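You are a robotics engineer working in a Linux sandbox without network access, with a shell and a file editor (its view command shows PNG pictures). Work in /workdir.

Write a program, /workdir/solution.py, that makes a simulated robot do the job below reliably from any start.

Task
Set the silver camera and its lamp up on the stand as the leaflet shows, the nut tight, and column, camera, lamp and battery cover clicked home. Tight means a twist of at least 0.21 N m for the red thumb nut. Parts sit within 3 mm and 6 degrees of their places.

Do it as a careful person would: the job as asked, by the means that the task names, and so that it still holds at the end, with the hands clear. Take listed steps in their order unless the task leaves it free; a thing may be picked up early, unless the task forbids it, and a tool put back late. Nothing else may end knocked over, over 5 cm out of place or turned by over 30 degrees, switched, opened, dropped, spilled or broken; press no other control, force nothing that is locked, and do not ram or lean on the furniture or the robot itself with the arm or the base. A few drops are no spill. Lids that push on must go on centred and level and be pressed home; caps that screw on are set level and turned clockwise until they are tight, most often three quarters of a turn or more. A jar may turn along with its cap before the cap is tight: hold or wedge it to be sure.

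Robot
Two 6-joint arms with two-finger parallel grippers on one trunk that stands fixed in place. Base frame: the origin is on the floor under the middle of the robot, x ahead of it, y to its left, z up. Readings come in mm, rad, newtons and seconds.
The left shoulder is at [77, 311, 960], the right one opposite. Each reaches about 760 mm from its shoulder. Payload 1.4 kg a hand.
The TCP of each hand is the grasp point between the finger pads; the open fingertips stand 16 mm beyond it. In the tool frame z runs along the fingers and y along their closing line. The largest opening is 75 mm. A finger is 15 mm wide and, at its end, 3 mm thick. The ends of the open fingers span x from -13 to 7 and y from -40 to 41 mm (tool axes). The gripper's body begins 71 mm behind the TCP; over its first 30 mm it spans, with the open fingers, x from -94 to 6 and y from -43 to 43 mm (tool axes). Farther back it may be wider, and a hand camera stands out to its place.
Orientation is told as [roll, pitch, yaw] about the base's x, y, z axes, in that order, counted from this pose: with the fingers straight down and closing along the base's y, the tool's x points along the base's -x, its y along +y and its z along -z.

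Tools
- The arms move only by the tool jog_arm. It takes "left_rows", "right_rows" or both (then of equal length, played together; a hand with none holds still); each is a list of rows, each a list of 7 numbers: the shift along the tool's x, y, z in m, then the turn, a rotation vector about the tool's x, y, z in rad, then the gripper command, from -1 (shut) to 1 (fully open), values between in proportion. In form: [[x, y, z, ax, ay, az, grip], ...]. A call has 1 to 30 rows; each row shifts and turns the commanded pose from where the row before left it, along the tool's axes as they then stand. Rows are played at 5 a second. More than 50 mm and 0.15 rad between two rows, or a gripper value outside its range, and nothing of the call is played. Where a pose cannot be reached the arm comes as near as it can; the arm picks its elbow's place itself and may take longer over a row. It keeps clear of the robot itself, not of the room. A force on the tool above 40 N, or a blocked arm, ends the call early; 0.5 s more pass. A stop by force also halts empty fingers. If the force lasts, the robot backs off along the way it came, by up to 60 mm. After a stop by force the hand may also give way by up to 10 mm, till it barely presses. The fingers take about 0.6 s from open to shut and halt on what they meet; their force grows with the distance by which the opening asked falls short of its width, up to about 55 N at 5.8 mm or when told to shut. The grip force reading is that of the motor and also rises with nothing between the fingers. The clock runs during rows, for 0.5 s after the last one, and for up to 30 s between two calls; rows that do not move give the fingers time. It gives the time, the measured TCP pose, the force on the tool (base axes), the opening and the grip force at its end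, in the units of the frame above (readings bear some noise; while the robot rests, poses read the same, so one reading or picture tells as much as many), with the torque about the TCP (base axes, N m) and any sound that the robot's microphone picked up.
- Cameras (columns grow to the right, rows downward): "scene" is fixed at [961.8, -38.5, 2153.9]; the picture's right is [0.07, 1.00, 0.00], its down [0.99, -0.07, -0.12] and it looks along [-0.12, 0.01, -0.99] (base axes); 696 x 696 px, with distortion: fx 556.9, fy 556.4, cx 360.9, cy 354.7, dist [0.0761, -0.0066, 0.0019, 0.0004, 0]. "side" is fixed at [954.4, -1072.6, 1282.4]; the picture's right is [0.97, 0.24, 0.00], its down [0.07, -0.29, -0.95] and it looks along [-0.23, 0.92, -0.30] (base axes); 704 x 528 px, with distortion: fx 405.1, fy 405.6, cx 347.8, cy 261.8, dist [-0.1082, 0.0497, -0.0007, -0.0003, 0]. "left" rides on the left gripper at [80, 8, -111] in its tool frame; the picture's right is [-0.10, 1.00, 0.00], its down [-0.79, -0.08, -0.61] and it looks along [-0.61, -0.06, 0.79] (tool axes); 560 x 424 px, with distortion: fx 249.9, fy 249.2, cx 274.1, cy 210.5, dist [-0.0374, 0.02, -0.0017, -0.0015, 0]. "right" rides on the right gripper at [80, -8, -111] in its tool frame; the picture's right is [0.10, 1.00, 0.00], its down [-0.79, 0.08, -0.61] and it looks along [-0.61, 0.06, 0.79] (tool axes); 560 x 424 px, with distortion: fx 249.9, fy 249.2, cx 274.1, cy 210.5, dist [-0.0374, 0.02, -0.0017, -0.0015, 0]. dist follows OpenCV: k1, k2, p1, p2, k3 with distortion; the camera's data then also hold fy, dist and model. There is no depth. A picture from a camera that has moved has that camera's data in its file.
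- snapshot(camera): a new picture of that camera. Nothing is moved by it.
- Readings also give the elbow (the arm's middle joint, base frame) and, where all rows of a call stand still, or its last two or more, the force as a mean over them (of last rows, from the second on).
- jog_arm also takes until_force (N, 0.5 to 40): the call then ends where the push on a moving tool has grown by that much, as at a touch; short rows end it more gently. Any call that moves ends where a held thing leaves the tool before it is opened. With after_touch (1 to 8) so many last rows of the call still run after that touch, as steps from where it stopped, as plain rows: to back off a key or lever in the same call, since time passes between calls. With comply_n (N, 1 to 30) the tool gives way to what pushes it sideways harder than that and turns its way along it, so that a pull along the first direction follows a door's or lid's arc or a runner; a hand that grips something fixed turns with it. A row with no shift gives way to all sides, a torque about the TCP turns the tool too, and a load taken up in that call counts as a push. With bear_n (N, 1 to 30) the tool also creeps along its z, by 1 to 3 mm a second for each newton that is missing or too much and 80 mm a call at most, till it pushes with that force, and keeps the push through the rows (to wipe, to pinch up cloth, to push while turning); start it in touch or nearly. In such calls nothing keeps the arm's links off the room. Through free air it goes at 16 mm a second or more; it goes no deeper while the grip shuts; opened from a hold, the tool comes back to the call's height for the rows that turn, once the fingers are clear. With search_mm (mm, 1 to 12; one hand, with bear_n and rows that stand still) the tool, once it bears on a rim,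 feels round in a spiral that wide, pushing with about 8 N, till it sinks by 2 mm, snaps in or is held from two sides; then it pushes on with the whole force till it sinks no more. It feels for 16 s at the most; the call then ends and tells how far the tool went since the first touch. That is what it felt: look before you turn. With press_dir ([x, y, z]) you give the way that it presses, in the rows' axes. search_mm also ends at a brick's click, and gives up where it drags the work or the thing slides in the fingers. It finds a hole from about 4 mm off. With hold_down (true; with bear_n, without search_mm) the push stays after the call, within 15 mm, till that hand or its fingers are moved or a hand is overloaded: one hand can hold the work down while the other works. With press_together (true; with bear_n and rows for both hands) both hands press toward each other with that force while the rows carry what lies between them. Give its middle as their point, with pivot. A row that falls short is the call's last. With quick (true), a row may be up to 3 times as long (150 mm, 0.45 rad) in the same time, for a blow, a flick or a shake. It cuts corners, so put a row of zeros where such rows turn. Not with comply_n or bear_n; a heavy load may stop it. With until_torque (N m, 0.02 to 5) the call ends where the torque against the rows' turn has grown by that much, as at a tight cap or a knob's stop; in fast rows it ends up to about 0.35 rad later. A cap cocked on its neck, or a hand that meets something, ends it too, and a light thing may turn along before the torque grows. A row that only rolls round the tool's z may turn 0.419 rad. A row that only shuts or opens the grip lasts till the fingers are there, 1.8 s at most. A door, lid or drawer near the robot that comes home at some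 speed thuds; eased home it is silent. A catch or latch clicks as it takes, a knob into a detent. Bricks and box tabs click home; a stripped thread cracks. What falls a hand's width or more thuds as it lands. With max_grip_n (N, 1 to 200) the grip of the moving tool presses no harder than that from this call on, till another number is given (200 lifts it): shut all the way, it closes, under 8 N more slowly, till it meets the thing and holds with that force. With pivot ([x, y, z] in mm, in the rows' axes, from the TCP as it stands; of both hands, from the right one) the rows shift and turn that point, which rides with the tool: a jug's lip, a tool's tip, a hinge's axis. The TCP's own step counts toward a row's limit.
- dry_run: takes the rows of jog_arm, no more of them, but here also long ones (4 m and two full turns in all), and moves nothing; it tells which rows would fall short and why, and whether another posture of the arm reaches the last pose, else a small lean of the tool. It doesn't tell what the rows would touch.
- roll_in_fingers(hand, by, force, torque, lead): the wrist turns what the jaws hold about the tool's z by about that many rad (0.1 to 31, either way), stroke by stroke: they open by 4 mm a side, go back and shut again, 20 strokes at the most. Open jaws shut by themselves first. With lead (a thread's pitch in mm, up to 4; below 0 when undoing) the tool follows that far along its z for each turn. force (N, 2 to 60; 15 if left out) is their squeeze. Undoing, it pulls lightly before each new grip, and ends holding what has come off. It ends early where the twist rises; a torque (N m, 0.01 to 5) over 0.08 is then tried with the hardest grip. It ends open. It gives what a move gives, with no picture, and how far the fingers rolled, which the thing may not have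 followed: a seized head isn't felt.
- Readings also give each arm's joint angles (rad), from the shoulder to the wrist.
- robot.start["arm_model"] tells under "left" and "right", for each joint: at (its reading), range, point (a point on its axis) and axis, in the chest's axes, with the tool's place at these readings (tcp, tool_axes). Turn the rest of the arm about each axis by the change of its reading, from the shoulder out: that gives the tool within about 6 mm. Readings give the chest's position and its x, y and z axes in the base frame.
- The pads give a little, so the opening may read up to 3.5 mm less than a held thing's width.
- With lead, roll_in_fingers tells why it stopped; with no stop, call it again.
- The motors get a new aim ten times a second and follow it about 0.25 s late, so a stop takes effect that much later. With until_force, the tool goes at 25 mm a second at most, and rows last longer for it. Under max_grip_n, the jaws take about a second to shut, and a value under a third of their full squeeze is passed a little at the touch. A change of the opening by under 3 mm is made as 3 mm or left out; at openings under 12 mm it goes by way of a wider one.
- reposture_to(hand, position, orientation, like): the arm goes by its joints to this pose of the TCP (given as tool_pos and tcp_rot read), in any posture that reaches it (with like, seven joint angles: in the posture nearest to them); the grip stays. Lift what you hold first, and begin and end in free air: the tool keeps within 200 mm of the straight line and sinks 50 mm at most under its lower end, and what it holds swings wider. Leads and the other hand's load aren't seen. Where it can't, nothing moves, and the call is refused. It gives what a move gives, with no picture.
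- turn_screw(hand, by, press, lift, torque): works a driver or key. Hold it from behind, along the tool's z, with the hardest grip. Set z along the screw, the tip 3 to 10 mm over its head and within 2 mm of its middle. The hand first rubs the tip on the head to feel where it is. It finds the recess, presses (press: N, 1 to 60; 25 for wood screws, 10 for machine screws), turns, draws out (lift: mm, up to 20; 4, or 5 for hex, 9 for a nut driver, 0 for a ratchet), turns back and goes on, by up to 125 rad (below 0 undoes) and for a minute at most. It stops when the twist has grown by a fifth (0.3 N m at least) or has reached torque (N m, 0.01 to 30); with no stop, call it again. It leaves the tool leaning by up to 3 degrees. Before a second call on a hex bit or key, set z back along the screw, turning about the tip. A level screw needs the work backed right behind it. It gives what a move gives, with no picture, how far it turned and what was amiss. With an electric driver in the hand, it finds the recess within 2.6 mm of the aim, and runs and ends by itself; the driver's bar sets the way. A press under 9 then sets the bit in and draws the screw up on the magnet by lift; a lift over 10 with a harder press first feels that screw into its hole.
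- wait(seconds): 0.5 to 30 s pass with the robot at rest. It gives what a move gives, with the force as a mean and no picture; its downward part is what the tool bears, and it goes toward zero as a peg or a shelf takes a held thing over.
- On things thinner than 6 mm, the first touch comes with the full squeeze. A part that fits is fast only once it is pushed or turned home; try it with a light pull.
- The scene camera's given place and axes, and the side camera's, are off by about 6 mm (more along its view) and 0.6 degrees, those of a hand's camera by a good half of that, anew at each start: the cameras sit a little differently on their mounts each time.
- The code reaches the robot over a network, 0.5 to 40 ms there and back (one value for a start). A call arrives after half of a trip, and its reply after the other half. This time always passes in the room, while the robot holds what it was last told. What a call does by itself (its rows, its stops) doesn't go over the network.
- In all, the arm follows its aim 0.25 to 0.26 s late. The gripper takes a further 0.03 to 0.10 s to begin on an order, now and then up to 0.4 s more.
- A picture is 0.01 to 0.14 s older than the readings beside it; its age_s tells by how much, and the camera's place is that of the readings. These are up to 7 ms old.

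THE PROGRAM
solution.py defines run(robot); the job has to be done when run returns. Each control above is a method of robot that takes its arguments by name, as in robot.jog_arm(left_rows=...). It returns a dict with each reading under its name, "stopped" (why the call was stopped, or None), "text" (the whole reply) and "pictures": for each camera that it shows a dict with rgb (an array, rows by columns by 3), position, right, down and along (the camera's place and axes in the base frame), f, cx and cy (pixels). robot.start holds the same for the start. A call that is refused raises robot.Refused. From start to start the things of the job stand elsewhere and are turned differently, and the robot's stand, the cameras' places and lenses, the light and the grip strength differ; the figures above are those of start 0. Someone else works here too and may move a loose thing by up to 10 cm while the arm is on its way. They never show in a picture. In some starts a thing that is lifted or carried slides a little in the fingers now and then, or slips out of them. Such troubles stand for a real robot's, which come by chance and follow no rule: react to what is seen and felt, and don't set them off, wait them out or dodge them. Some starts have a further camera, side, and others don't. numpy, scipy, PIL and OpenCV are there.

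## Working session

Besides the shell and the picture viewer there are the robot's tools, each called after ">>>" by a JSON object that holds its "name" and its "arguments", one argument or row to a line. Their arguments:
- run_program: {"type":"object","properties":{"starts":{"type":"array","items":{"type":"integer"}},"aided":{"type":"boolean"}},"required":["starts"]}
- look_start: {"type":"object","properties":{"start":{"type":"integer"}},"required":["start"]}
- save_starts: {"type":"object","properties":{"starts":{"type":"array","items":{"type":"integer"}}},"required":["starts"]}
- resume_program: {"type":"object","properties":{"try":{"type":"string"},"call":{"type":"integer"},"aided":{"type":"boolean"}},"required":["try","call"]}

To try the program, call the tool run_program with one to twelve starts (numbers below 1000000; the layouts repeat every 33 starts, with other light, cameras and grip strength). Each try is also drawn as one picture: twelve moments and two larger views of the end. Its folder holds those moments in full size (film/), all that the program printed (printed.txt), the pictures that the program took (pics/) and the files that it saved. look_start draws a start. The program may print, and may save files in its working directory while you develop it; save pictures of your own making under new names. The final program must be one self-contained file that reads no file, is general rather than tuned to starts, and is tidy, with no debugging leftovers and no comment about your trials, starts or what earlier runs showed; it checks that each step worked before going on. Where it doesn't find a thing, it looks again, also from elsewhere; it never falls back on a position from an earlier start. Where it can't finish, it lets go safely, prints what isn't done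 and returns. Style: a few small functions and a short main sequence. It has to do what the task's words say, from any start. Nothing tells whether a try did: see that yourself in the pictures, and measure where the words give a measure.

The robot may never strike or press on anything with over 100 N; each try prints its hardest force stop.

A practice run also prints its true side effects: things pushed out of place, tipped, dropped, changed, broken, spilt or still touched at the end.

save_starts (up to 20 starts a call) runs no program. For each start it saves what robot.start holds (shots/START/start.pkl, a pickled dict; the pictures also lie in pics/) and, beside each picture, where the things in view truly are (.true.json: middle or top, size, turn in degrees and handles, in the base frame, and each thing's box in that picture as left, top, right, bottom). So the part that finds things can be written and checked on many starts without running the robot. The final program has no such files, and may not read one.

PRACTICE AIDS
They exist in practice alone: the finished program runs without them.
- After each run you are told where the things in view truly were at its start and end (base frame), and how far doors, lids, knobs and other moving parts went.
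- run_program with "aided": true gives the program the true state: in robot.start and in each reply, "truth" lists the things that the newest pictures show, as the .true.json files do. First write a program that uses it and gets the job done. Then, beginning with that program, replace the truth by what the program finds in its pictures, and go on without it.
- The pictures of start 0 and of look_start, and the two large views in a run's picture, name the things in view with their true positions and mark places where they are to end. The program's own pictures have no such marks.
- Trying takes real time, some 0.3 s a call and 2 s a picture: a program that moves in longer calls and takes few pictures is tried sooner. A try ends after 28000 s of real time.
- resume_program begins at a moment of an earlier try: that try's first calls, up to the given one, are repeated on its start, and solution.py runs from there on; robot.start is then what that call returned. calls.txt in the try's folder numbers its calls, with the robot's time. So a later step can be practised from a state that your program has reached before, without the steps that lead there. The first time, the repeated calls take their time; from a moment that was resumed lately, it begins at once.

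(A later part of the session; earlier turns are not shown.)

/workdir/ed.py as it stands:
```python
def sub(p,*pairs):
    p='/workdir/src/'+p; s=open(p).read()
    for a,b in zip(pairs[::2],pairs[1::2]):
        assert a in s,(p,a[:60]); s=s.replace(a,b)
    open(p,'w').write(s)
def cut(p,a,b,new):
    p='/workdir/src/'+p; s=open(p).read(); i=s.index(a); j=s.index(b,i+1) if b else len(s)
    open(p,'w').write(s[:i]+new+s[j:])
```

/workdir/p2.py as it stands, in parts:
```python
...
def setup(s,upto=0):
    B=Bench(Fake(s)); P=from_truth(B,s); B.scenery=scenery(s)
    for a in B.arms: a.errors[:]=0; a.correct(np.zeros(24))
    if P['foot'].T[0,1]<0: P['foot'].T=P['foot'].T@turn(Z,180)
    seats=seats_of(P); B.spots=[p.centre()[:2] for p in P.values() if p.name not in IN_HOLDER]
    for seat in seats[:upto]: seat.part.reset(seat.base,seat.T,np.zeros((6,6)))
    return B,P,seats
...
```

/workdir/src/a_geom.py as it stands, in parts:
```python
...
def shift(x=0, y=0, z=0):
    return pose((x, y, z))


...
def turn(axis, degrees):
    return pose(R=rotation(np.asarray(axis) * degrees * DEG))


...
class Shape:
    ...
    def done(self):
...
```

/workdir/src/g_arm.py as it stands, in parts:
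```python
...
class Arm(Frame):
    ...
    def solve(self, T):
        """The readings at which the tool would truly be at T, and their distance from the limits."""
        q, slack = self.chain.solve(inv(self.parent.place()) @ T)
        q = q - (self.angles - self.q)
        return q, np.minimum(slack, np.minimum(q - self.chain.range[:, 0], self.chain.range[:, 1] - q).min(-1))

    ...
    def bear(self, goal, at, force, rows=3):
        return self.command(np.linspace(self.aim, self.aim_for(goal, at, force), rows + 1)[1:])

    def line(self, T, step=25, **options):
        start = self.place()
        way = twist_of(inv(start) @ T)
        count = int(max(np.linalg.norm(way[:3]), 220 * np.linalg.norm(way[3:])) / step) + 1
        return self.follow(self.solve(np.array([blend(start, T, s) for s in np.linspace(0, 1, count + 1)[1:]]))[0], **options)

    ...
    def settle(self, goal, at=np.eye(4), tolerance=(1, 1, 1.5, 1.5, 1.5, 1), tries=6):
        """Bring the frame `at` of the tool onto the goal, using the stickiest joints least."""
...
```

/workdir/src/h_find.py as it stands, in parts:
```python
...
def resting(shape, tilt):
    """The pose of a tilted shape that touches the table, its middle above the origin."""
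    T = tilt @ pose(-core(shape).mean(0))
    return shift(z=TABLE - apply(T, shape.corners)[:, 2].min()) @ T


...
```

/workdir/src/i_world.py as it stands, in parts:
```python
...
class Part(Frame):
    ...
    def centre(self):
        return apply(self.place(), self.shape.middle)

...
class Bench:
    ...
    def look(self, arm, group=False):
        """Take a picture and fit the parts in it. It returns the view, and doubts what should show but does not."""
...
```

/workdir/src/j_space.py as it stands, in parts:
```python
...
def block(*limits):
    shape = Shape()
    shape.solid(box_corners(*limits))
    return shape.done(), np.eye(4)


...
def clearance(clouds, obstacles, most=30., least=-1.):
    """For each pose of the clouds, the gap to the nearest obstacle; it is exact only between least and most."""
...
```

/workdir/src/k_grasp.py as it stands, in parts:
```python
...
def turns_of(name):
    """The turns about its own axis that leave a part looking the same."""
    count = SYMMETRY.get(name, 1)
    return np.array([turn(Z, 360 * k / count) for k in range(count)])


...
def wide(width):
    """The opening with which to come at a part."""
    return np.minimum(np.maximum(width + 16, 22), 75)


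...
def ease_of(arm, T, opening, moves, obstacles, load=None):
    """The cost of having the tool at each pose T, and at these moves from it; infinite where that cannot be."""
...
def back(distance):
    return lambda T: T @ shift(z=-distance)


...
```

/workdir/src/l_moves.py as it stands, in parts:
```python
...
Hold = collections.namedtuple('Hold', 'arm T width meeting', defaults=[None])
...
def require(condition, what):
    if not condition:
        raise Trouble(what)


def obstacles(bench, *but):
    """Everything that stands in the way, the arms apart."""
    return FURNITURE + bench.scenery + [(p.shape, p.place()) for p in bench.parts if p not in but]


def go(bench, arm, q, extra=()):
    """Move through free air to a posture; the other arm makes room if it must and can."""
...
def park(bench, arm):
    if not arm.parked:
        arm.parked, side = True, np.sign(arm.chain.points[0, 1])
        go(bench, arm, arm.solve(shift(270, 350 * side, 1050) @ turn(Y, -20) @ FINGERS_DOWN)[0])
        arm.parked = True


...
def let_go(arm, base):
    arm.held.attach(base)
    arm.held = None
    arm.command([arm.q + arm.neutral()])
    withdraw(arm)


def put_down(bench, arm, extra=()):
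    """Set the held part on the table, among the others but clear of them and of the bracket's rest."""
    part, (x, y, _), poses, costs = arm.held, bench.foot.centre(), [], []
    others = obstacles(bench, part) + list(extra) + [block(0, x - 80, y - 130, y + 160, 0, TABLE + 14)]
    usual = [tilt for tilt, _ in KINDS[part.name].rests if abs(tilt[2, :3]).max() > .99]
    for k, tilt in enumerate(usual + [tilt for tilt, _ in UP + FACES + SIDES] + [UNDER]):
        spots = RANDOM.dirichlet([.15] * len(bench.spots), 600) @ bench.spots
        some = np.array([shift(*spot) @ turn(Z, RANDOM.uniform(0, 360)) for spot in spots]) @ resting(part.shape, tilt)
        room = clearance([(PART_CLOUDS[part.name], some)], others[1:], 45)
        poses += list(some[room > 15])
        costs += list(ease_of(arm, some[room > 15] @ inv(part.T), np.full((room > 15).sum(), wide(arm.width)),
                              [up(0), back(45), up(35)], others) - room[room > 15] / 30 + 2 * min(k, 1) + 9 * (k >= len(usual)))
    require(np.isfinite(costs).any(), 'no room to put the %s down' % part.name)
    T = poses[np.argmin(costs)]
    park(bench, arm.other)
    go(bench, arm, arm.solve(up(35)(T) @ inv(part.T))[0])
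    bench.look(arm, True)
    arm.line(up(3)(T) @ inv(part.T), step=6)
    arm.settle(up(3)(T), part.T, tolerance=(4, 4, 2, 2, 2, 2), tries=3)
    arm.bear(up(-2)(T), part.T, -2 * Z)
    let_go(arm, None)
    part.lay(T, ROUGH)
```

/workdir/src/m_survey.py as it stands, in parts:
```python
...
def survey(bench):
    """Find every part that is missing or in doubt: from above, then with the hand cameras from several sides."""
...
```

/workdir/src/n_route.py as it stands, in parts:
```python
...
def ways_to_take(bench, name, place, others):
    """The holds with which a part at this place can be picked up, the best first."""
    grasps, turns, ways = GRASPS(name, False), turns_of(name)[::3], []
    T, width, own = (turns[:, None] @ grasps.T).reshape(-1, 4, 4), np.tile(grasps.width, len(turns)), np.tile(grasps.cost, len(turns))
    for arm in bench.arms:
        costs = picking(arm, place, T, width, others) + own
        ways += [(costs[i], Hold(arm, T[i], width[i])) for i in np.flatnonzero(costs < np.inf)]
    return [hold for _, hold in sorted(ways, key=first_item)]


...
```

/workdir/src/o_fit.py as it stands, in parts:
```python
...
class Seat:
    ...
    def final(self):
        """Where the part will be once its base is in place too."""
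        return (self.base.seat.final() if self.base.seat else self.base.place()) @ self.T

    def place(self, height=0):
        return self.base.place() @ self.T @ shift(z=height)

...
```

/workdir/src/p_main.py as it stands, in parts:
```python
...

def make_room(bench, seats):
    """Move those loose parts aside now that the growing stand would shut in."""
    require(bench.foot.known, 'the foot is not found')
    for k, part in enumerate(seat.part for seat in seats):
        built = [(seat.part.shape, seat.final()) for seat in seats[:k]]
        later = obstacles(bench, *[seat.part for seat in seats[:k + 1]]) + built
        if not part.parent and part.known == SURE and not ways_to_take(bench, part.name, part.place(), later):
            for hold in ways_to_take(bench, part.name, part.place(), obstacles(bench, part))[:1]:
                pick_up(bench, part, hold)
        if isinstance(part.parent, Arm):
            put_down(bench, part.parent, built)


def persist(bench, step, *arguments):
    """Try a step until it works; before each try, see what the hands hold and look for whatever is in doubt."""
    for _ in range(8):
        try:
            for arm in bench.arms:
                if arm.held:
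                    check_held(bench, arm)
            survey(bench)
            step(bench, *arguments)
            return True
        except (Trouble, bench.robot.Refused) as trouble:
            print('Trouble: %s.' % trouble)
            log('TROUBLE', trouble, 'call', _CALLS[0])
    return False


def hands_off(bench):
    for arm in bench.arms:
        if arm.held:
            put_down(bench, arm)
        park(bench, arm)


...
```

```bash
cd /workdir; export OPENBLAS_NUM_THREADS=1; python - <<'EOF'
from ed import *
cut('l_moves.py','def put_down',None,'''def free_spot(bench, part, hold, extra=(), anyhow=False):
    """A pose on the table for a part so held, among the others but clear of them and of the bracket's rest, or None."""
    x, y, _ = bench.foot.centre()
    others = obstacles(bench, part) + list(extra) + [block(0, x - 80, y - 130, y + 160, 0, TABLE + 14)]
    tilts = [tilt for tilt, _ in KINDS[part.name].rests if abs(tilt[2, :3]).max() > .99]
    for tilt in tilts + ([tilt for tilt, _ in UP + FACES + SIDES] + [UNDER]) * anyhow:
        spots = RANDOM.dirichlet([.1] * len(bench.spots), 4000) @ bench.spots + RANDOM.uniform([0, -70], [50, 70], (4000, 2))
        poses = np.array([shift(*spot) @ turn(Z, RANDOM.uniform(0, 360)) for spot in spots]) @ resting(part.shape, tilt)
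        room = clearance([(PART_CLOUDS[part.name], poses)], others[1:], 45)
        poses, room = poses[room > 15], room[room > 15]
        costs = ease_of(hold.arm, poses @ hold.T, np.full(len(poses), wide(hold.width)), [up(1), back(45), up(35)], others) - room / 60
        if np.isfinite(costs).any():
            return poses[costs.argmin()]
    return None


def put_down(bench, arm, T=None):
    """Set the held part on the table."""
    part = arm.held
    T = free_spot(bench, part, Hold(arm, inv(part.T), arm.width), anyhow=True) if T is None else T
    require(T is not None, 'no room to put the %s down' % part.name)
    park(bench, arm.other)
    go(bench, arm, arm.solve(up(35)(T) @ inv(part.T))[0])
    bench.look(arm, True)
    arm.line(up(3)(T) @ inv(part.T), step=6)
    arm.settle(up(3)(T), part.T, tolerance=(4, 4, 2, 2, 2, 2), tries=3)
    arm.bear(up(-2)(T), part.T, -2 * Z)
    let_go(arm, None)
    part.lay(T, ROUGH)
''')
sub('n_route.py',"turns_of(name)[::3]","turns_of(name)")
cut('p_main.py','def make_room','def persist','''def move_aside(bench, part, built):
    """Move a loose part to a spot that stays free; tell whether that could be done."""
    for hold in ways_to_take(bench, part.name, part.place(), obstacles(bench, part))[:24:8]:
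        spot = free_spot(bench, part, hold, built)
        if spot is not None:
            pick_up(bench, part, hold)
            put_down(bench, hold.arm, spot)
            survey(bench)
            return True
    return False


def make_room(bench, seats):
    """Where the growing stand would shut a loose part in, move that part or its neighbour aside now."""
    require(bench.foot.known, 'the foot is not found')
    empty_hands(bench)
    loose = [seat.part for seat in seats if seat.part.known and not seat.part.parent]
    for k, part in enumerate(seat.part for seat in seats):
        def free_without(*gone):
            built = [(seat.part.shape, seat.final()) for seat in seats[:k]]
            return ways_to_take(bench, part.name, part.place(), obstacles(bench, *gone, *[seat.part for seat in seats[:k + 1]]) + built)

        if part in loose and not free_without():
            near = sorted(loose, key=lambda p: np.linalg.norm(p.centre() - part.centre()))[:3]
            any(move_aside(bench, p, [(seat.part.shape, seat.final()) for seat in seats] + [(part.shape, part.place())])
                for p in near if p is part or free_without(p))


''')
cut('p_main.py','def hands_off','def run','''def empty_hands(bench):
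    for arm in bench.arms:
        if arm.held:
            put_down(bench, arm)


def hands_off(bench):
    empty_hands(bench)
    for arm in bench.arms:
        park(bench, arm)


''')
EOF
cat > t10.py <<'EOF'
from p2 import *
def pick_up(b,part,h): print('  pick',s,part.name,h.arm.side,h.width,part.centre().round()); h.arm.held=part
def put_down(b,arm,T): arm.held.T=T; print('   to',arm.held.centre().round(),T[2,:3].round(),'%.0fs'%(time.time()-t)); arm.held=None
sol.pick_up=pick_up; sol.put_down=put_down
for s in map(int,sys.argv[1:]):
    B,P,seats=setup(s); t=time.time()
    try: make_room(B,seats)
    except Trouble as e: print('  ',e,s,'%.0fs'%(time.time()-t))
EOF
python t10.py 0 20 32 > o1 2>&1 & python t10.py 21 24 > o2 2>&1; wait; cat o1 o2
```

```text
  pick 32 battery right 14 [590. -81. 785.]
   to [ 368. -241.  784.] [0. 0. 1.] 1s
  pick 21 camera left 57.7 [559. 186. 782.]
   to [473. 312. 782.] [0. 1. 0.] 12s
  pick 24 nut right 30 [ 585. -161.  768.]
   to [ 609. -273.  769.] [0. 0. 1.] 1s
```

>>> {"name": "run_program", "arguments": {
  "starts": [8,12,22]
}}

```text
start 8: the program did not end by itself; ended at 115 s after 23 calls; force stops 0; side effects: none; picture: runs/040_start8/film.png
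truly, at the start (base frame, mm): photo stand foot middle [511.0, 58.0, 782.0], turned -80.0 degrees; camera bracket middle [368.0, 78.0, 782.0], turned -94.0 degrees; green battery middle [582.0, -73.0, 785.0], turned 56.0 degrees; green battery middle [366.0, -298.0, 785.0], turned -147.0 degrees; amber filter middle [405.0, -130.0, 807.0], turned -90.0 degrees; white diffuser middle [408.0, -220.0, 816.0], turned -90.0 degrees; square column middle [486.0, -115.0, 831.0], turned -90.0 degrees; red thumb nut middle [394.0, 252.0, 768.0], turned 117.0 degrees; silver camera middle [537.0, 244.0, 790.0], turned -90.0 degrees; black photo lamp middle [468.0, 281.0, 795.0], turned -97.0 degrees; blue battery cover middle [354.0, 329.0, 766.0], turned 85.0 degrees; bracket rest middle [368.0, 78.0, 767.0], turned -94.0 degrees; blue washing bowl middle [540.0, -430.0, 801.0], turned 0.0 degrees; camera parts holder middle [441.0, -175.0, 771.0], turned -90.0 degrees; photo stand leaflet middle [605.0, 528.0, 893.0], turned -48.0 degrees
truly, at the end (base frame, mm): photo stand foot middle [511.0, 58.0, 782.0], turned -80.0 degrees; camera bracket middle [368.0, 78.0, 782.0], turned -94.0 degrees; green battery middle [582.0, -73.0, 785.0], turned 56.0 degrees; green battery middle [366.0, -298.0, 785.0], turned -147.0 degrees; amber filter middle [405.0, -130.0, 807.0], turned -90.0 degrees; white diffuser middle [408.0, -220.0, 816.0], turned -90.0 degrees; square column middle [486.0, -115.0, 831.0], turned -90.0 degrees; red thumb nut middle [394.0, 252.0, 768.0], turned 117.0 degrees; silver camera middle [537.0, 244.0, 790.0], turned -90.0 degrees; black photo lamp middle [468.0, 281.0, 795.0], turned -97.0 degrees; blue battery cover middle [354.0, 329.0, 766.0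], turned 85.0 degrees; camera parts holder middle [441.0, -175.0, 771.0], turned -90.0 degrees; glass cake dome middle [770.0, -80.0, 862.0], turned 0.0 degrees; bracket rest middle [368.0, 78.0, 767.0], turned -94.0 degrees; side plate middle [760.0, 240.0, 789.0], turned -25.0 degrees; side plate middle [760.0, 240.0, 782.0], turned 2.0 degrees

start 12: the program ran to its end; ended at 1933 s after 950 calls; force stops 1, the hardest at 40 N; side effects: none; picture: runs/040_start12/film.png
truly, at the start (base frame, mm): photo stand foot middle [513.0, 71.0, 782.0], turned -86.0 degrees; camera bracket middle [376.0, 99.0, 782.0], turned -80.0 degrees; green battery middle [436.0, -293.0, 785.0], turned 77.0 degrees; green battery middle [530.0, -271.0, 785.0], turned -105.0 degrees; amber filter middle [477.0, -126.0, 807.0], turned -82.0 degrees; white diffuser middle [493.0, -215.0, 816.0], turned -82.0 degrees; square column middle [556.0, -99.0, 831.0], turned -82.0 degrees; red thumb nut middle [500.0, 250.0, 768.0], turned -98.0 degrees; silver camera middle [568.0, 233.0, 782.0], turned 75.0 degrees; black photo lamp middle [428.0, 260.0, 784.0], turned 2.0 degrees; blue battery cover middle [359.0, 359.0, 766.0], turned 90.0 degrees; blue washing bowl middle [540.0, -430.0, 801.0], turned 0.0 degrees; photo stand leaflet middle [605.0, 528.0, 893.0], turned -48.0 degrees; camera parts holder middle [520.0, -165.0, 771.0], turned -82.0 degrees; bracket rest middle [376.0, 99.0, 767.0], turned -80.0 degrees
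truly, at the end (base frame, mm): photo stand foot middle [513.0, 71.0, 782.0], turned -86.0 degrees; camera bracket middle [513.0, 71.0, 891.0], turned -86.0 degrees; green battery middle [429.0, -207.0, 785.0], turned 89.0 degrees; green battery middle [519.0, -4.0, 944.0], turned 129.0 degrees; amber filter middle [480.0, -126.0, 807.0], turned -82.0 degrees; white diffuser middle [494.0, -215.0, 816.0], turned -82.0 degrees; square column middle [513.0, 71.0, 837.0], turned -87.0 degrees; red thumb nut middle [513.0, 71.0, 900.0], turned 102.0 degrees; silver camera middle [568.0, 233.0, 782.0], turned 75.0 degrees; black photo lamp middle [509.0, 11.0, 926.0], turned -86.0 degrees; blue battery cover middle [359.0, 359.0, 766.0], turned 90.0 degrees; blue washing bowl middle [540.0, -430.0, 801.0], turned 0.0 degrees; bracket rest middle [376.0, 99.0, 767.0], turned -80.0 degrees; camera parts holder middle [520.0, -166.0, 771.0], turned -82.0 degrees; photo stand leaflet middle [605.0, 528.0, 893.0], turned -48.0 degrees
Trouble: the lamp is not where it was.
Trouble: the fingers missed the lamp.
Trouble: the fingers missed the lamp.
Trouble: the fingers missed the lamp.
Trouble: the battery is not seen in its place.
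Trouble: the battery is held awkwardly.
Trouble: the battery is not where it was.
Trouble: the battery does not go in.
Trouble: no room to put the battery down.
Trouble: the battery does not go in.
Trouble: the battery does not go in.
Trouble: the battery is not where it was.
GAVE UP at step 5

start 22: the program ran to its end; ended at 1744 s after 716 calls; force stops 1, the hardest at 40 N; side effects: none; picture: runs/040_start22/film.png
truly, at the start (base frame, mm): photo stand foot middle [403.0, -15.0, 782.0], turned -98.0 degrees; camera bracket middle [278.0, 28.0, 782.0], turned -96.0 degrees; green battery middle [246.0, -100.0, 785.0], turned -129.0 degrees; green battery middle [461.0, -183.0, 785.0], turned 12.0 degrees; amber filter middle [289.0, -186.0, 807.0], turned -97.0 degrees; white diffuser middle [281.0, -276.0, 816.0], turned -97.0 degrees; square column middle [372.0, -182.0, 831.0], turned -97.0 degrees; red thumb nut middle [356.0, 118.0, 768.0], turned -49.0 degrees; silver camera middle [453.0, 187.0, 790.0], turned -82.0 degrees; black photo lamp middle [263.0, 186.0, 795.0], turned -96.0 degrees; blue battery cover middle [251.0, 292.0, 766.0], turned -91.0 degrees; camera parts holder middle [319.0, -236.0, 771.0], turned -97.0 degrees; bracket rest middle [278.0, 28.0, 767.0], turned -96.0 degrees; glass cake dome middle [670.0, -130.0, 862.0], turned 0.0 degrees; photo stand leaflet middle [505.0, 478.0, 893.0], turned -48.0 degrees; side plate middle [660.0, 190.0, 789.0], turned -25.0 degrees
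truly, at the end (base frame, mm): photo stand foot middle [403.0, -15.0, 782.0], turned -99.0 degrees; camera bracket middle [403.0, -14.0, 891.0], turned -98.0 degrees; green battery middle [396.0, -59.0, 944.0], turned 154.0 degrees; green battery middle [392.0, -89.0, 944.0], turned -41.0 degrees; amber filter middle [287.0, -186.0, 807.0], turned -97.0 degrees; white diffuser middle [280.0, -276.0, 816.0], turned -97.0 degrees; square column middle [403.0, -15.0, 837.0], turned -99.0 degrees; red thumb nut middle [403.0, -15.0, 900.0], turned 164.0 degrees; silver camera middle [453.0, 187.0, 790.0], turned -82.0 degrees; black photo lamp middle [385.0, -73.0, 926.0], turned -98.0 degrees; blue battery cover middle [248.0, 286.0, 773.0], turned -88.0 degrees; camera parts holder middle [318.0, -235.0, 771.0], turned -97.0 degrees; photo stand leaflet middle [505.0, 478.0, 893.0], turned -48.0 degrees; blue washing bowl middle [440.0, -480.0, 801.0], turned 0.0 degrees; bracket rest middle [278.0, 28.0, 767.0], turned -96.0 degrees
Trouble: the battery is held awkwardly.
Trouble: the fingers missed the cover.
Trouble: the fingers missed the cover.
Trouble: the fingers missed the cover.
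Trouble: the fingers missed the cover.
Trouble: the fingers missed the cover.
Trouble: the fingers missed the cover.
Trouble: the fingers missed the cover.
Trouble: the fingers missed the cover.
GAVE UP at step 7
```

```bash
cd /workdir; ls -d runs/04*; tail -8 runs/040_start8/printed.txt | cut -c1-200; tail -5 runs/040_start8/log.txt | cut -c1-200; grep -n "STEP\|TROUBLE\|REPORT\|END" runs/040_start12/log.txt | cut -c1-150
```

```text
runs/040_start12
runs/040_start22
runs/040_start8
   judge battery 2 best 0 67/0.79 9/0.32 9/0.32 [375.0 -311.4 760.0]
   go right 26 [25]
   go left 26 [67]
   group holder q 0.51 n 617 s 1.7 [1.6 -3.8 3.0 -0.0 -0.6 -0.5]
  pic o007 call 23
50:REPORT 12 off [13.  2.] calls 25 pics 8
52:==== STEP -1 call 25 17:59:17
54:==== STEP 0 call 25 17:59:21
98:==== STEP 1 call 55 18:00:09
138:==== STEP 2 call 80 18:00:47
191:==== STEP 3 call 107 18:01:26
348:==== STEP 4 call 405 18:07:50
358:TROUBLE the lamp is not where it was call 408
390:TROUBLE the fingers missed the lamp call 428
436:TROUBLE the fingers missed the lamp call 464
453:TROUBLE the fingers missed the lamp call 481
510:==== STEP 5 call 513 18:12:50
622:TROUBLE the battery is not seen in its place call 577
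678:TROUBLE the battery is held awkwardly call 605
696:TROUBLE the battery is not where it was call 613
806:TROUBLE the battery does not go in call 715
864:TROUBLE no room to put the battery down call 786
922:TROUBLE the battery does not go in call 857
991:TROUBLE the battery does not go in call 936
1017:TROUBLE the battery is not where it was call 948
1019:END call 950 18:25:07
```

```bash
cd /workdir; ls -la --time-style=full-iso runs/040_start8 | cut -c24-100; cat runs/040_start8/printed.txt | head; tail -3 runs/040_start8/calls.txt | cut -c1-150; free -m; sed -n 348,392p runs/040_start12/log.txt | cut -c1-150
```

```text
nt    4096 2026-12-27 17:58:43.949867919 +0000 .
nt    4096 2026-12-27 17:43:47.585908174 +0000 ..
nt     418 1970-01-01 00:00:00.000000000 +0000 calls.txt
nt    4096 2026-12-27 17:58:43.781867927 +0000 film
nt 1202210 1970-01-01 00:00:00.000000000 +0000 film.png
nt    1542 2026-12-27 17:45:36.962838560 +0000 log.txt
nt  135174 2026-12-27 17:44:42.629234627 +0000 o001.jpg
nt  153444 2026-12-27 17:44:46.850988123 +0000 o002.jpg
nt  143100 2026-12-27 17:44:54.224115079 +0000 o003.jpg
nt  138271 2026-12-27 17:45:07.414264978 +0000 o004.jpg
nt  124490 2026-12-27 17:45:12.913904342 +0000 o005.jpg
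nt  127273 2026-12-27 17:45:28.082709858 +0000 o006.jpg
nt  125327 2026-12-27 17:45:36.962838560 +0000 o007.jpg
nt    4096 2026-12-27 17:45:36.267113596 +0000 pics
nt       0 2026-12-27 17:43:46.602849294 +0000 printed.txt
nt      88 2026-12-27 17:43:46.319234391 +0000 solution.py
21 108.3 s jog_arm
22 114.7 s jog_arm
23 114.7 s snapshot
               total        used        free      shared  buff/cache   available
Mem:            3984         251        3802          13         110        3733
Swap:              0           0           0
==== STEP 4 call 405 18:07:50
ROUTE lamp 1.38 left 70.0 [0.0 -4.0 35.0] [0.4 -0.9 0.0] right 69.5 [0.0 6.0 58.0] [0.0 0.7 -0.7]
   go left 22 [12, 23]
   group lamp q 0.50 n 947 s 4.0 [-0.1 1.2 -2.9 0.2 0.2 -0.0]
   fit lamp False q 0.05 n 272 s 0.8 [0.0 0.1 -0.6 0.1 0.1 0.0]
   fit column True q 0.79 n 79 s 0.3 [-0.059 0.057 0.000 0.003 -0.004 -0.004]
   fit bracket True q 0.81 n 53 s 1.2 [-0.1 -0.1 0.3 -0.1 -0.0 0.0]
   fit nut True q 0.73 n 31 s 0.6 [0.042 -0.032 -0.135 0.010 -0.026 0.012]
   DOUBT lamp
  pic o052 call 408
TROUBLE the lamp is not where it was call 408
   go left 21 [36]
   found lamp 0.62 [429.5 347.5 793.2]
   go left 22 [41]
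   group camera q 0.62 n 421 s 2.1 [0.8 0.2 -1.6 0.2 -0.1 0.2]
  pic o053 call 412
   go left 21 [48]
   group lamp q 0.51 n 931 s 1.1 [0.9 -0.2 -2.1 0.3 0.1 0.2]
   fit bracket True q 0.62 n 64 s 1.7 [-0.2 0.0 0.4 -0.0 0.2 0.0]
   fit nut True q 0.56 n 59 s 0.2 [0.061 0.017 -0.028 -0.005 0.005 0.009]
   fit diffuser True q 0.54 n 58 s 0.5 [0.036 0.238 -0.020 -0.035 0.019 0.075]
   fit filter False q 0.15 n 55 s 0.2 [0.015 0.052 -0.003 -0.016 0.002 0.004]
   fit column True q 0.54 n 26 s 0.2 [-0.006 -0.023 0.003 0.023 0.001 0.001]
  pic o054 call 414
   judge lamp 2 best 1 189/0.56 150/0.57 134/0.49 [472.6 372.4 793.1]
ROUTE lamp 1.38 left 70.0 [0.0 -4.0 35.0] [0.1 -1.0 0.0] right 69.5 [0.0 6.0 58.0] [0.0 0.7 -0.7]
   go left 21 [26]
   group lamp q 0.62 n 698 s 0.4 [0.1 0.3 -0.6 0.2 -0.1 -0.0]
   fit bracket True q 0.61 n 116 s 0.9 [0.127 -0.019 0.109 -0.033 0.104 0.021]
   fit column True q 0.68 n 57 s 0.2 [-0.003 0.061 -0.011 -0.009 0.001 0.022]
  pic o055 call 417
     settled 2 [-4.1 0.8 1.1 -0.5 -0.6 -0.6]
   fit lamp True q 0.35 n 278 s 5.2 [1.5 0.9 2.8 -0.2 -0.0 0.1]
   fit foot False q 0.22 n 163 s 0.3 [-0.035 0.201 -0.014 0.013 -0.007 0.012]
   fit bracket True q 0.59 n 78 s 3.1 [-0.0 0.2 -1.2 -0.0 -0.2 -0.0]
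   fit column False q 0.00 n 52 s 0.0 [0.000 -0.004 0.000 -0.000 0.000 -0.000]
  pic o056 call 421
  [422] jog_arm ['stopped in row 4 (left hand): the force on the tool passed its limit at 40 N (the readings are from after the stop); the commanded p
STOP stopped in row 4 (left hand): the force on the tool passed its limit at 40 N (the readings are from after the stop); the commanded pose is now th
     settled 3 [-5.1 5.4 16.2 -2.0 -1.7 -0.0]
   at grip [4.6 -4.9 -16.5 2.0 1.7 0.0] [-8.8 -0.4 14.6]
   gripped lamp 0.0 39.2 [-2.2 -0.9 15.9]
TROUBLE the fingers missed the lamp call 428
   go left 22 [43]
   found lamp 0.60 [443.6 323.1 793.2]
```

```bash
cd /workdir; for s in 12 22; do ls -l --time-style=+%T runs/040_start$s/o00[1-9].jpg | awk '{printf "%s ",$6}'; echo; done; cat runs/040_start8/log.txt | cut -c1-120 | tail -32; ls runs/040_start8/pics | tail -4; dmesg 2>/dev/null | tail -3; cat /sys/fs/cgroup/memory.events 2>/dev/null
```

```text
17:44:44 17:44:49 17:45:02 17:45:08 17:45:22 17:45:31 17:45:34 17:59:01 17:59:34 
17:44:40 17:44:46 17:44:49 17:45:00 17:45:08 17:58:40 17:58:54 17:59:03 17:59:36 
   found camera 0.45 [552.6 236.0 760.0]
   found battery 0.34 [593.5 -83.0 760.0]
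   go left 40 [53]
   group lamp q 0.49 n 986 s 2.1 [-5.7 -16.8 -4.5 0.1 0.4 2.9]
  pic o001 call 6
   go left 30 [55]
   group bracket q 0.57 n 1260 s 1.2 [3.7 2.7 6.7 1.6 -1.5 1.0]
  pic o002 call 8
   go left 30 [47]
   go right 40 [52, 8]
   group foot q 0.59 n 948 s 1.7 [0.7 -6.5 -17.5 -2.7 -1.5 1.4]
  pic o003 call 12
   judge foot 3 best 0 329/0.71 326/0.71 188/0.52 [520.9 48.9 760.0]
   judge nut 3 best 0 59/0.57 49/0.52 15/0.33 [402.6 242.4 760.0]
   go right 28 [27]
   group bracket q 0.45 n 1244 s 1.3 [-1.3 -5.2 -3.4 0.1 0.3 1.0]
  pic o004 call 14
   go right 23 [41]
   go left 28 [26]
   group lamp q 0.48 n 858 s 2.9 [-9.0 0.7 1.2 -0.0 0.8 0.7]
  pic o005 call 17
   judge bracket 4 best 1 549/0.75 548/0.75 546/0.75 [377.5 67.4 773.8]
   judge cover 3 best 1 82/0.71 73/0.66 56/0.41 [358.8 317.2 760.0]
   go left 25 [26]
   go right 28 [25]
   group holder q 0.60 n 601 s 1.7 [-4.3 -1.2 2.2 -0.7 0.5 0.8]
  pic o006 call 20
   judge battery 2 best 0 67/0.79 9/0.32 9/0.32 [375.0 -311.4 760.0]
   go right 26 [25]
   go left 26 [67]
   group holder q 0.51 n 617 s 1.7 [1.6 -3.8 3.0 -0.0 -0.6 -0.5]
  pic o007 call 23
028_right.json
028_right.png
033_left.json
033_left.png
```

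```bash
cd /workdir; sed -n 393,510p runs/040_start12/log.txt | grep "judge\|TROUBLE\|found\|pic o\|fit lamp\|ROUTE\|gripped" | cut -c1-130; grep "judge lamp" runs/040_start12/log.txt | head -1; cat > m.py <<'EOF'
import sys,cv2,numpy as np,glob
# m.py RUN n1 n2 ... : montage of debug pictures
d=sorted(glob.glob('/workdir/runs/'+sys.argv[1]+'*'))[-1]; ims=[]
for a in sys.argv[2:]:
    n,*c=a.split(':'); im=cv2.imread(d+'/o%03d.jpg'%int(n))
    if c: x,y,w=map(int,c[0].split(',')); im=im[max(y-w*3//8,0):max(y-w*3//8,0)+w*3//4,max(x-w//2,0):max(x-w//2,0)+w]
    im=cv2.resize(im,(640,484),interpolation=cv2.INTER_AREA); cv2.putText(im,n,(5,25),0,.8,(0,255,255),2); ims.append(im)
k=2 if len(ims) in(2,4) else min(3,len(ims))
while len(ims)%k: ims.append(ims[0]*0)
cv2.imwrite('/workdir/v/a.png',np.vstack([np.hstack(ims[i:i+k]) for i in range(0,len(ims),k)]))
EOF
rm -f v/a.png; python m.py 040_start12 53 54 55 56
```

```text
  pic o057 call 433
  pic o058 call 435
   judge lamp 2 best 1 235/0.57 133/0.43 127/0.43 [488.6 347.6 793.0]
ROUTE lamp 1.40 left 70.0 [0.0 -4.0 35.0] [0.0 -1.0 0.0] right 69.5 [0.0 6.0 58.0] [0.0 0.7 -0.7]
  pic o059 call 438
  pic o060 call 440
   gripped lamp 69.6 51.0 [-3.7 0.7 -0.1]
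   fit lamp True q 0.65 n 277 s 0.8 [-0.3 1.1 -0.2 0.2 -0.1 0.2]
  pic o061 call 447
   fit lamp True q 0.68 n 278 s 0.6 [0.2 -0.5 -0.0 0.0 -0.1 -0.0]
  pic o062 call 450
   fit lamp True q 0.45 n 425 s 1.8 [-0.9 1.3 1.4 -0.1 -0.1 -0.1]
  pic o063 call 453
   fit lamp True q 0.41 n 498 s 1.8 [-0.6 0.6 1.2 0.1 -0.1 -0.1]
  pic o064 call 457
   gripped lamp 13.9 51.6 [-2.3 -7.8 3.7]
TROUBLE the fingers missed the lamp call 464
   fit lamp True q 0.57 n 275 s 2.1 [0.4 -0.6 0.1 -0.2 0.7 0.5]
  pic o065 call 465
ROUTE lamp 1.01 left 70.0 [-1.0 -0.8 35.2] [-0.0 -1.0 0.0] right 69.5 [0.0 6.0 58.0] [0.0 0.7 -0.7]
   fit lamp True q 0.59 n 275 s 0.5 [-0.000 -0.093 0.001 -0.082 0.171 0.207]
  pic o066 call 467
   fit lamp True q 0.42 n 540 s 0.8 [0.9 0.1 0.7 0.0 -0.0 -0.1]
  pic o067 call 470
   fit lamp True q 0.40 n 536 s 0.9 [0.3 0.3 0.9 0.1 -0.1 -0.1]
  pic o068 call 474
   gripped lamp 14.9 51.2 [0.6 -0.5 3.2]
TROUBLE the fingers missed the lamp call 481
   fit lamp True q 0.64 n 279 s 1.1 [-0.1 0.3 -0.0 0.1 -0.2 -2.1]
  pic o069 call 482
ROUTE lamp 1.01 left 70.0 [-0.9 -1.1 35.2] [0.0 -1.0 0.0] right 69.5 [0.0 6.0 58.0] [0.0 0.7 -0.7]
   fit lamp True q 0.63 n 279 s 0.2 [-0.040 0.173 0.002 0.019 -0.028 -0.067]
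  pic o070 call 484
   fit lamp True q 0.45 n 441 s 1.0 [-0.9 0.6 -0.3 0.1 0.1 -0.1]
  pic o071 call 487
   fit lamp True q 0.43 n 521 s 0.9 [0.103 -0.220 -0.162 0.041 0.093 -0.232]
  pic o072 call 491
   gripped lamp 69.4 50.7 [3.0 -1.2 1.7]
   fit lamp True q 0.42 n 641 s 0.6 [-0.4 0.1 -0.1 -0.1 0.2 -0.1]
  pic o073 call 497
   fit lamp True q 0.50 n 643 s 0.9 [-0.049 0.067 0.058 0.258 0.058 0.119]
  pic o074 call 500
   fit lamp True q 0.50 n 643 s 0.4 [-0.0 0.2 0.1 0.4 0.1 0.1]
  pic o075 call 501
   fit lamp True q 0.40 n 643 s 0.3 [-0.000 -0.053 -0.032 -0.024 0.004 0.008]
  pic o076 call 506
   fit lamp True q 0.52 n 513 s 0.8 [0.0 0.3 0.7 0.4 -0.1 -0.5]
  pic o077 call 513
   judge lamp 4 best 1 294/0.52 204/0.44 186/0.42 [412.4 292.7 793.6]
```

View /workdir/v/a.png

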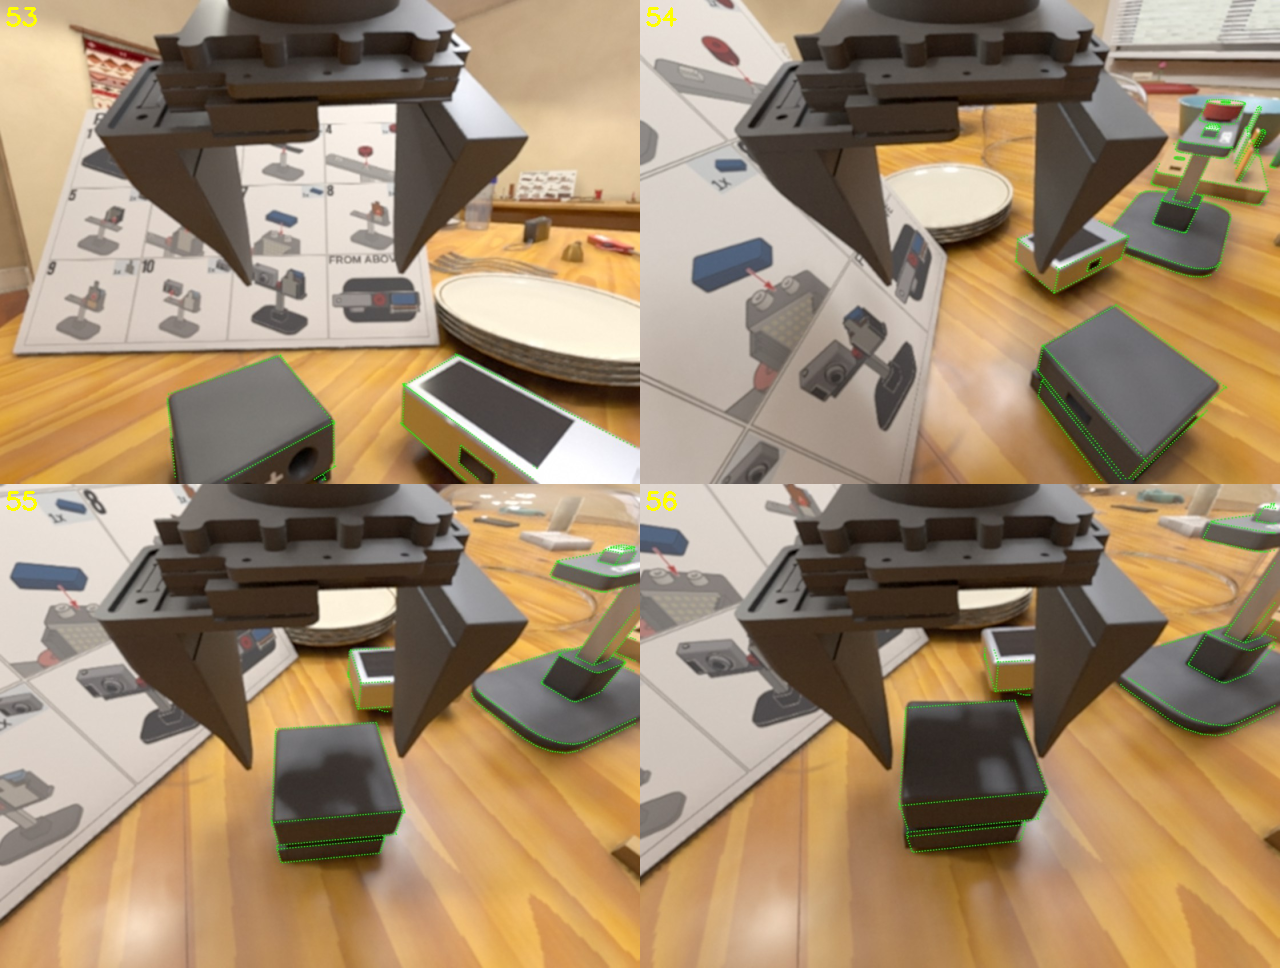

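```bash
cd /workdir; sed -n 420,452p runs/040_start12/log.txt | grep "settled\|at grip\|gripped\|STOP" | cut -c1-130; echo; sed -n 510,700p runs/040_start12/log.txt | grep -v "fit \(foot\|brack\|nut\|column\|holder\|filter\|diff\|lamp True\)\|group\|go \|settled" | cut -c1-130 | head -75
```

```text
     settled 2 [-0.9 0.7 0.6 0.2 -1.0 -0.2]
     settled 3 [-9.6 4.4 8.8 -1.6 -3.0 -0.9]
   at grip [-1.7 3.3 -23.7 3.7 6.5 1.2] [-2.2 -7.9 6.8]
   gripped lamp 13.9 51.6 [-2.3 -7.8 3.7]
     settled 2 [8.8 -1.9 -6.9 1.6 4.5 1.8]
     settled 3 [1.4 1.7 0.3 0.2 0.0 0.7]
   at grip [-10.2 0.4 -14.2 0.2 2.3 -0.2] [2.0 -1.3 6.6]
   gripped lamp 14.9 51.2 [0.6 -0.5 3.2]

==== STEP 5 call 513 18:12:50
ROUTE battery 3.37 right 14 [0.0 0.0 39.0] [0.1 -0.2 -1.0] left 14 [0.0 -0.0 24.0] [0.4 0.3 0.9] right 14 [-0.0 0.0 39.0] [-0.3 0.
  pic o078 call 517
  pic o079 call 520
   at grip [0.3 -1.3 1.2 -0.5 0.7 -0.2] [-2.1 0.8 -1.4]
   gripped battery 12.7 50.9 [-0.8 0.1 0.5]
   fit battery True q 0.84 n 44 s 0.5 [0.5 -0.5 0.4 -0.2 -0.4 0.0]
  pic o080 call 527
   fit battery True q 0.82 n 44 s 0.1 [-0.031 -0.031 0.049 -0.179 -0.041 -0.032]
  pic o081 call 530
   fit battery True q 0.62 n 41 s 1.6 [-0.2 1.0 0.1 -0.3 -0.1 -0.0]
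  pic o082 call 534
   fit battery True q 0.51 n 44 s 0.8 [-0.063 0.268 -0.159 0.037 0.014 -0.015]
  pic o083 call 536
   at grip [1.3 0.5 0.7 0.1 0.4 -0.3] [-0.9 -1.1 -0.8]
   gripped battery 12.7 51.0 [-1.1 -0.3 0.0]
   fit battery True q 0.76 n 35 s 0.8 [0.7 0.4 -1.0 0.6 -1.1 0.0]
  pic o084 call 542
   fit battery True q 0.73 n 34 s 0.7 [0.5 0.2 0.1 0.2 -0.1 -0.1]
   fit lamp False q 0.74 n 14 s 0.5 [0.195 0.089 0.069 0.014 0.035 -0.021]
  pic o085 call 545
   fit battery True q 0.76 n 18 s 1.0 [0.9 0.4 0.7 0.1 -0.2 0.1]
  pic o086 call 549
   fit battery True q 0.61 n 19 s 0.7 [0.188 -0.020 0.287 0.055 -0.092 0.013]
  pic o087 call 551
   at grip [-0.6 -0.5 -1.7 0.1 0.4 0.7] [-0.3 1.3 -1.3]
   gripped battery 13.0 50.9 [-1.1 1.3 0.1]
   fit battery True q 0.77 n 67 s 1.3 [0.6 -2.9 -0.8 -1.7 -0.1 0.2]
  pic o088 call 557
   fit battery True q 0.84 n 67 s 0.9 [-0.2 0.8 0.0 0.7 0.3 -0.1]
  pic o089 call 560
   fit battery True q 0.88 n 65 s 0.8 [-0.2 0.8 -0.1 -0.0 -0.1 0.0]
  pic o090 call 561
   fit battery True q 0.90 n 65 s 0.2 [-0.014 0.111 0.005 0.089 0.027 0.005]
  pic o091 call 564
  hover [0.4 0.6 46.6 0.2 0.1 0.0]
  feel 0 [0.5 -1.6 38.6 -0.2 -0.1 -0.0] [1.3 -0.2 2.2]
  slide [0.5 -1.6 38.6 -0.2 -0.1 -0.0] [1.3 -0.2 2.2]
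  slide [0.9 -0.7 20.4 -0.3 -0.1 0.1] [0.6 0.7 2.8]
  slide [0.3 -1.6 10.0 -0.3 -0.3 0.2] [1.5 -0.4 3.5]
  pic o092 call 574
  cap 61.547478 55.263298
  seated battery False [0.000 0.000 0.000 -0.000 -0.000 -0.000]
  pic o093 call 576
  cap 55.39115 54.546616
  seated battery False [0.000 0.000 0.000 -0.000 -0.000 -0.000]
TROUBLE the battery is not seen in its place call 577
   found battery 0.32 [429.9 -286.8 760.0]
  pic o094 call 582
  pic o095 call 585
  pic o096 call 587
   judge battery 2 best 1 -2/0.22 -6/0.01 -10/0.10 [415.6 -288.7 760.0]
  pic o097 call 590
  pic o098 call 592
  pic o099 call 595
   found battery 0.40 [419.6 -285.2 760.0]
   judge battery 2 best 0 10/0.35 -1/0.24 [419.6 -285.2 760.0]
ROUTE battery 1.24 right 14 [-0.0 0.0 39.0] [0.5 -0.6 -0.6]
  pic o100 call 598
  pic o101 call 601
   at grip [-0.6 -0.2 -1.5 0.1 -0.4 0.2] [-4.7 -1.2 1.4]
   gripped battery 12.7 50.9 [-3.0 0.3 1.1]
   fit battery False q 0.00 n 66 s 0.0 [-0.000 0.000 -0.001 0.000 0.000 -0.000]
   fit battery True q 0.74 n 63 s 1.8 [-1.6 0.7 2.3 0.2 1.1 -0.1]
  pic o102 call 605
TROUBLE the battery is held awkwardly call 605
   fit battery False q 0.00 n 69 s 0.0 [0.002 0.002 -0.001 0.000 -0.000 -0.002]
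   fit battery True q 0.74 n 63 s 0.5 [-0.3 0.3 0.2 -0.3 -0.1 -0.0]
  pic o103 call 606
ROUTE battery 3.07 right 14 [1.1 -0.9 38.4] [0.5 -0.6 -0.6] left 14 [0.0 -0.0 24.0] [-0.0 -0.0 1.0] right 14 [1.9 -2.3 39.0] [-0.6
   fit battery True q 0.84 n 60 s 0.9 [1.1 -1.0 -0.2 -0.7 -0.7 0.1]
  pic o104 call 609
   fit battery False q 0.02 n 37 s 0.0 [-0.002 0.002 -0.010 0.000 -0.001 -0.001]
   fit battery False q 0.06 n 35 s 1.8 [0.7 -1.0 -0.3 1.3 1.2 0.0]
  pic o105 call 613
```

```bash
cd /workdir; rm -f v/a.png; python m.py 040_start12 64:560,480,700 92:560,480,600 101:560,480,600 102:560,480,600 104:560,480,600 105:560,480,600; grep -n "STEP\|TROUBLE" runs/040_start22/log.txt | cut -c1-80 | head -14 | paste - -;  awk '/STEP 7/{f=1} f' runs/040_start22/log.txt | grep "ROUTE\|at grip\|gripped\|fit cover\|pic o\|STOP\|judge" | cut -c1-140 | head -14
```

```text
50:==== STEP -1 call 25 17:59:19	52:==== STEP 0 call 25 17:59:24
105:==== STEP 1 call 61 18:00:18	147:==== STEP 2 call 97 18:01:16
198:==== STEP 3 call 129 18:01:59	348:==== STEP 4 call 381 18:07:35
413:==== STEP 5 call 425 18:08:58	456:TROUBLE the battery is held awkwardly call 451
525:==== STEP 6 call 505 18:11:57	586:==== STEP 7 call 542 18:12:59
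620:TROUBLE the fingers missed the cover call 568	647:TROUBLE the fingers missed the cover call 587
672:TROUBLE the fingers missed the cover call 608	692:TROUBLE the fingers missed the cover call 627
  pic o089 call 546
  pic o090 call 548
  pic o091 call 550
   judge camera 3 best 0 284/0.61 144/0.48 6/0.26 [454.5 199.8 759.9]
  pic o092 call 553
   judge foot 4 best 0 947/0.64 598/0.49 [397.8 -2.5 759.9]
ROUTE cover 1.89 left 26 [0.0 -0.0 9.5] [0.1 -0.0 -1.0] right 58 [-0.0 -4.0 9.5] [0.0 1.0 0.0]
  pic o093 call 557
   fit cover True q 0.83 n 101 s 2.3 [1.1 0.9 -0.1 0.2 -0.2 -0.1]
  pic o094 call 561
   at grip [-0.9 -2.6 -2.0 3.0 0.1 -0.4] [1.8 1.3 0.3]
   gripped cover 11.9 53.2 [1.1 1.5 1.3]
  pic o095 call 572
  pic o096 call 574
```

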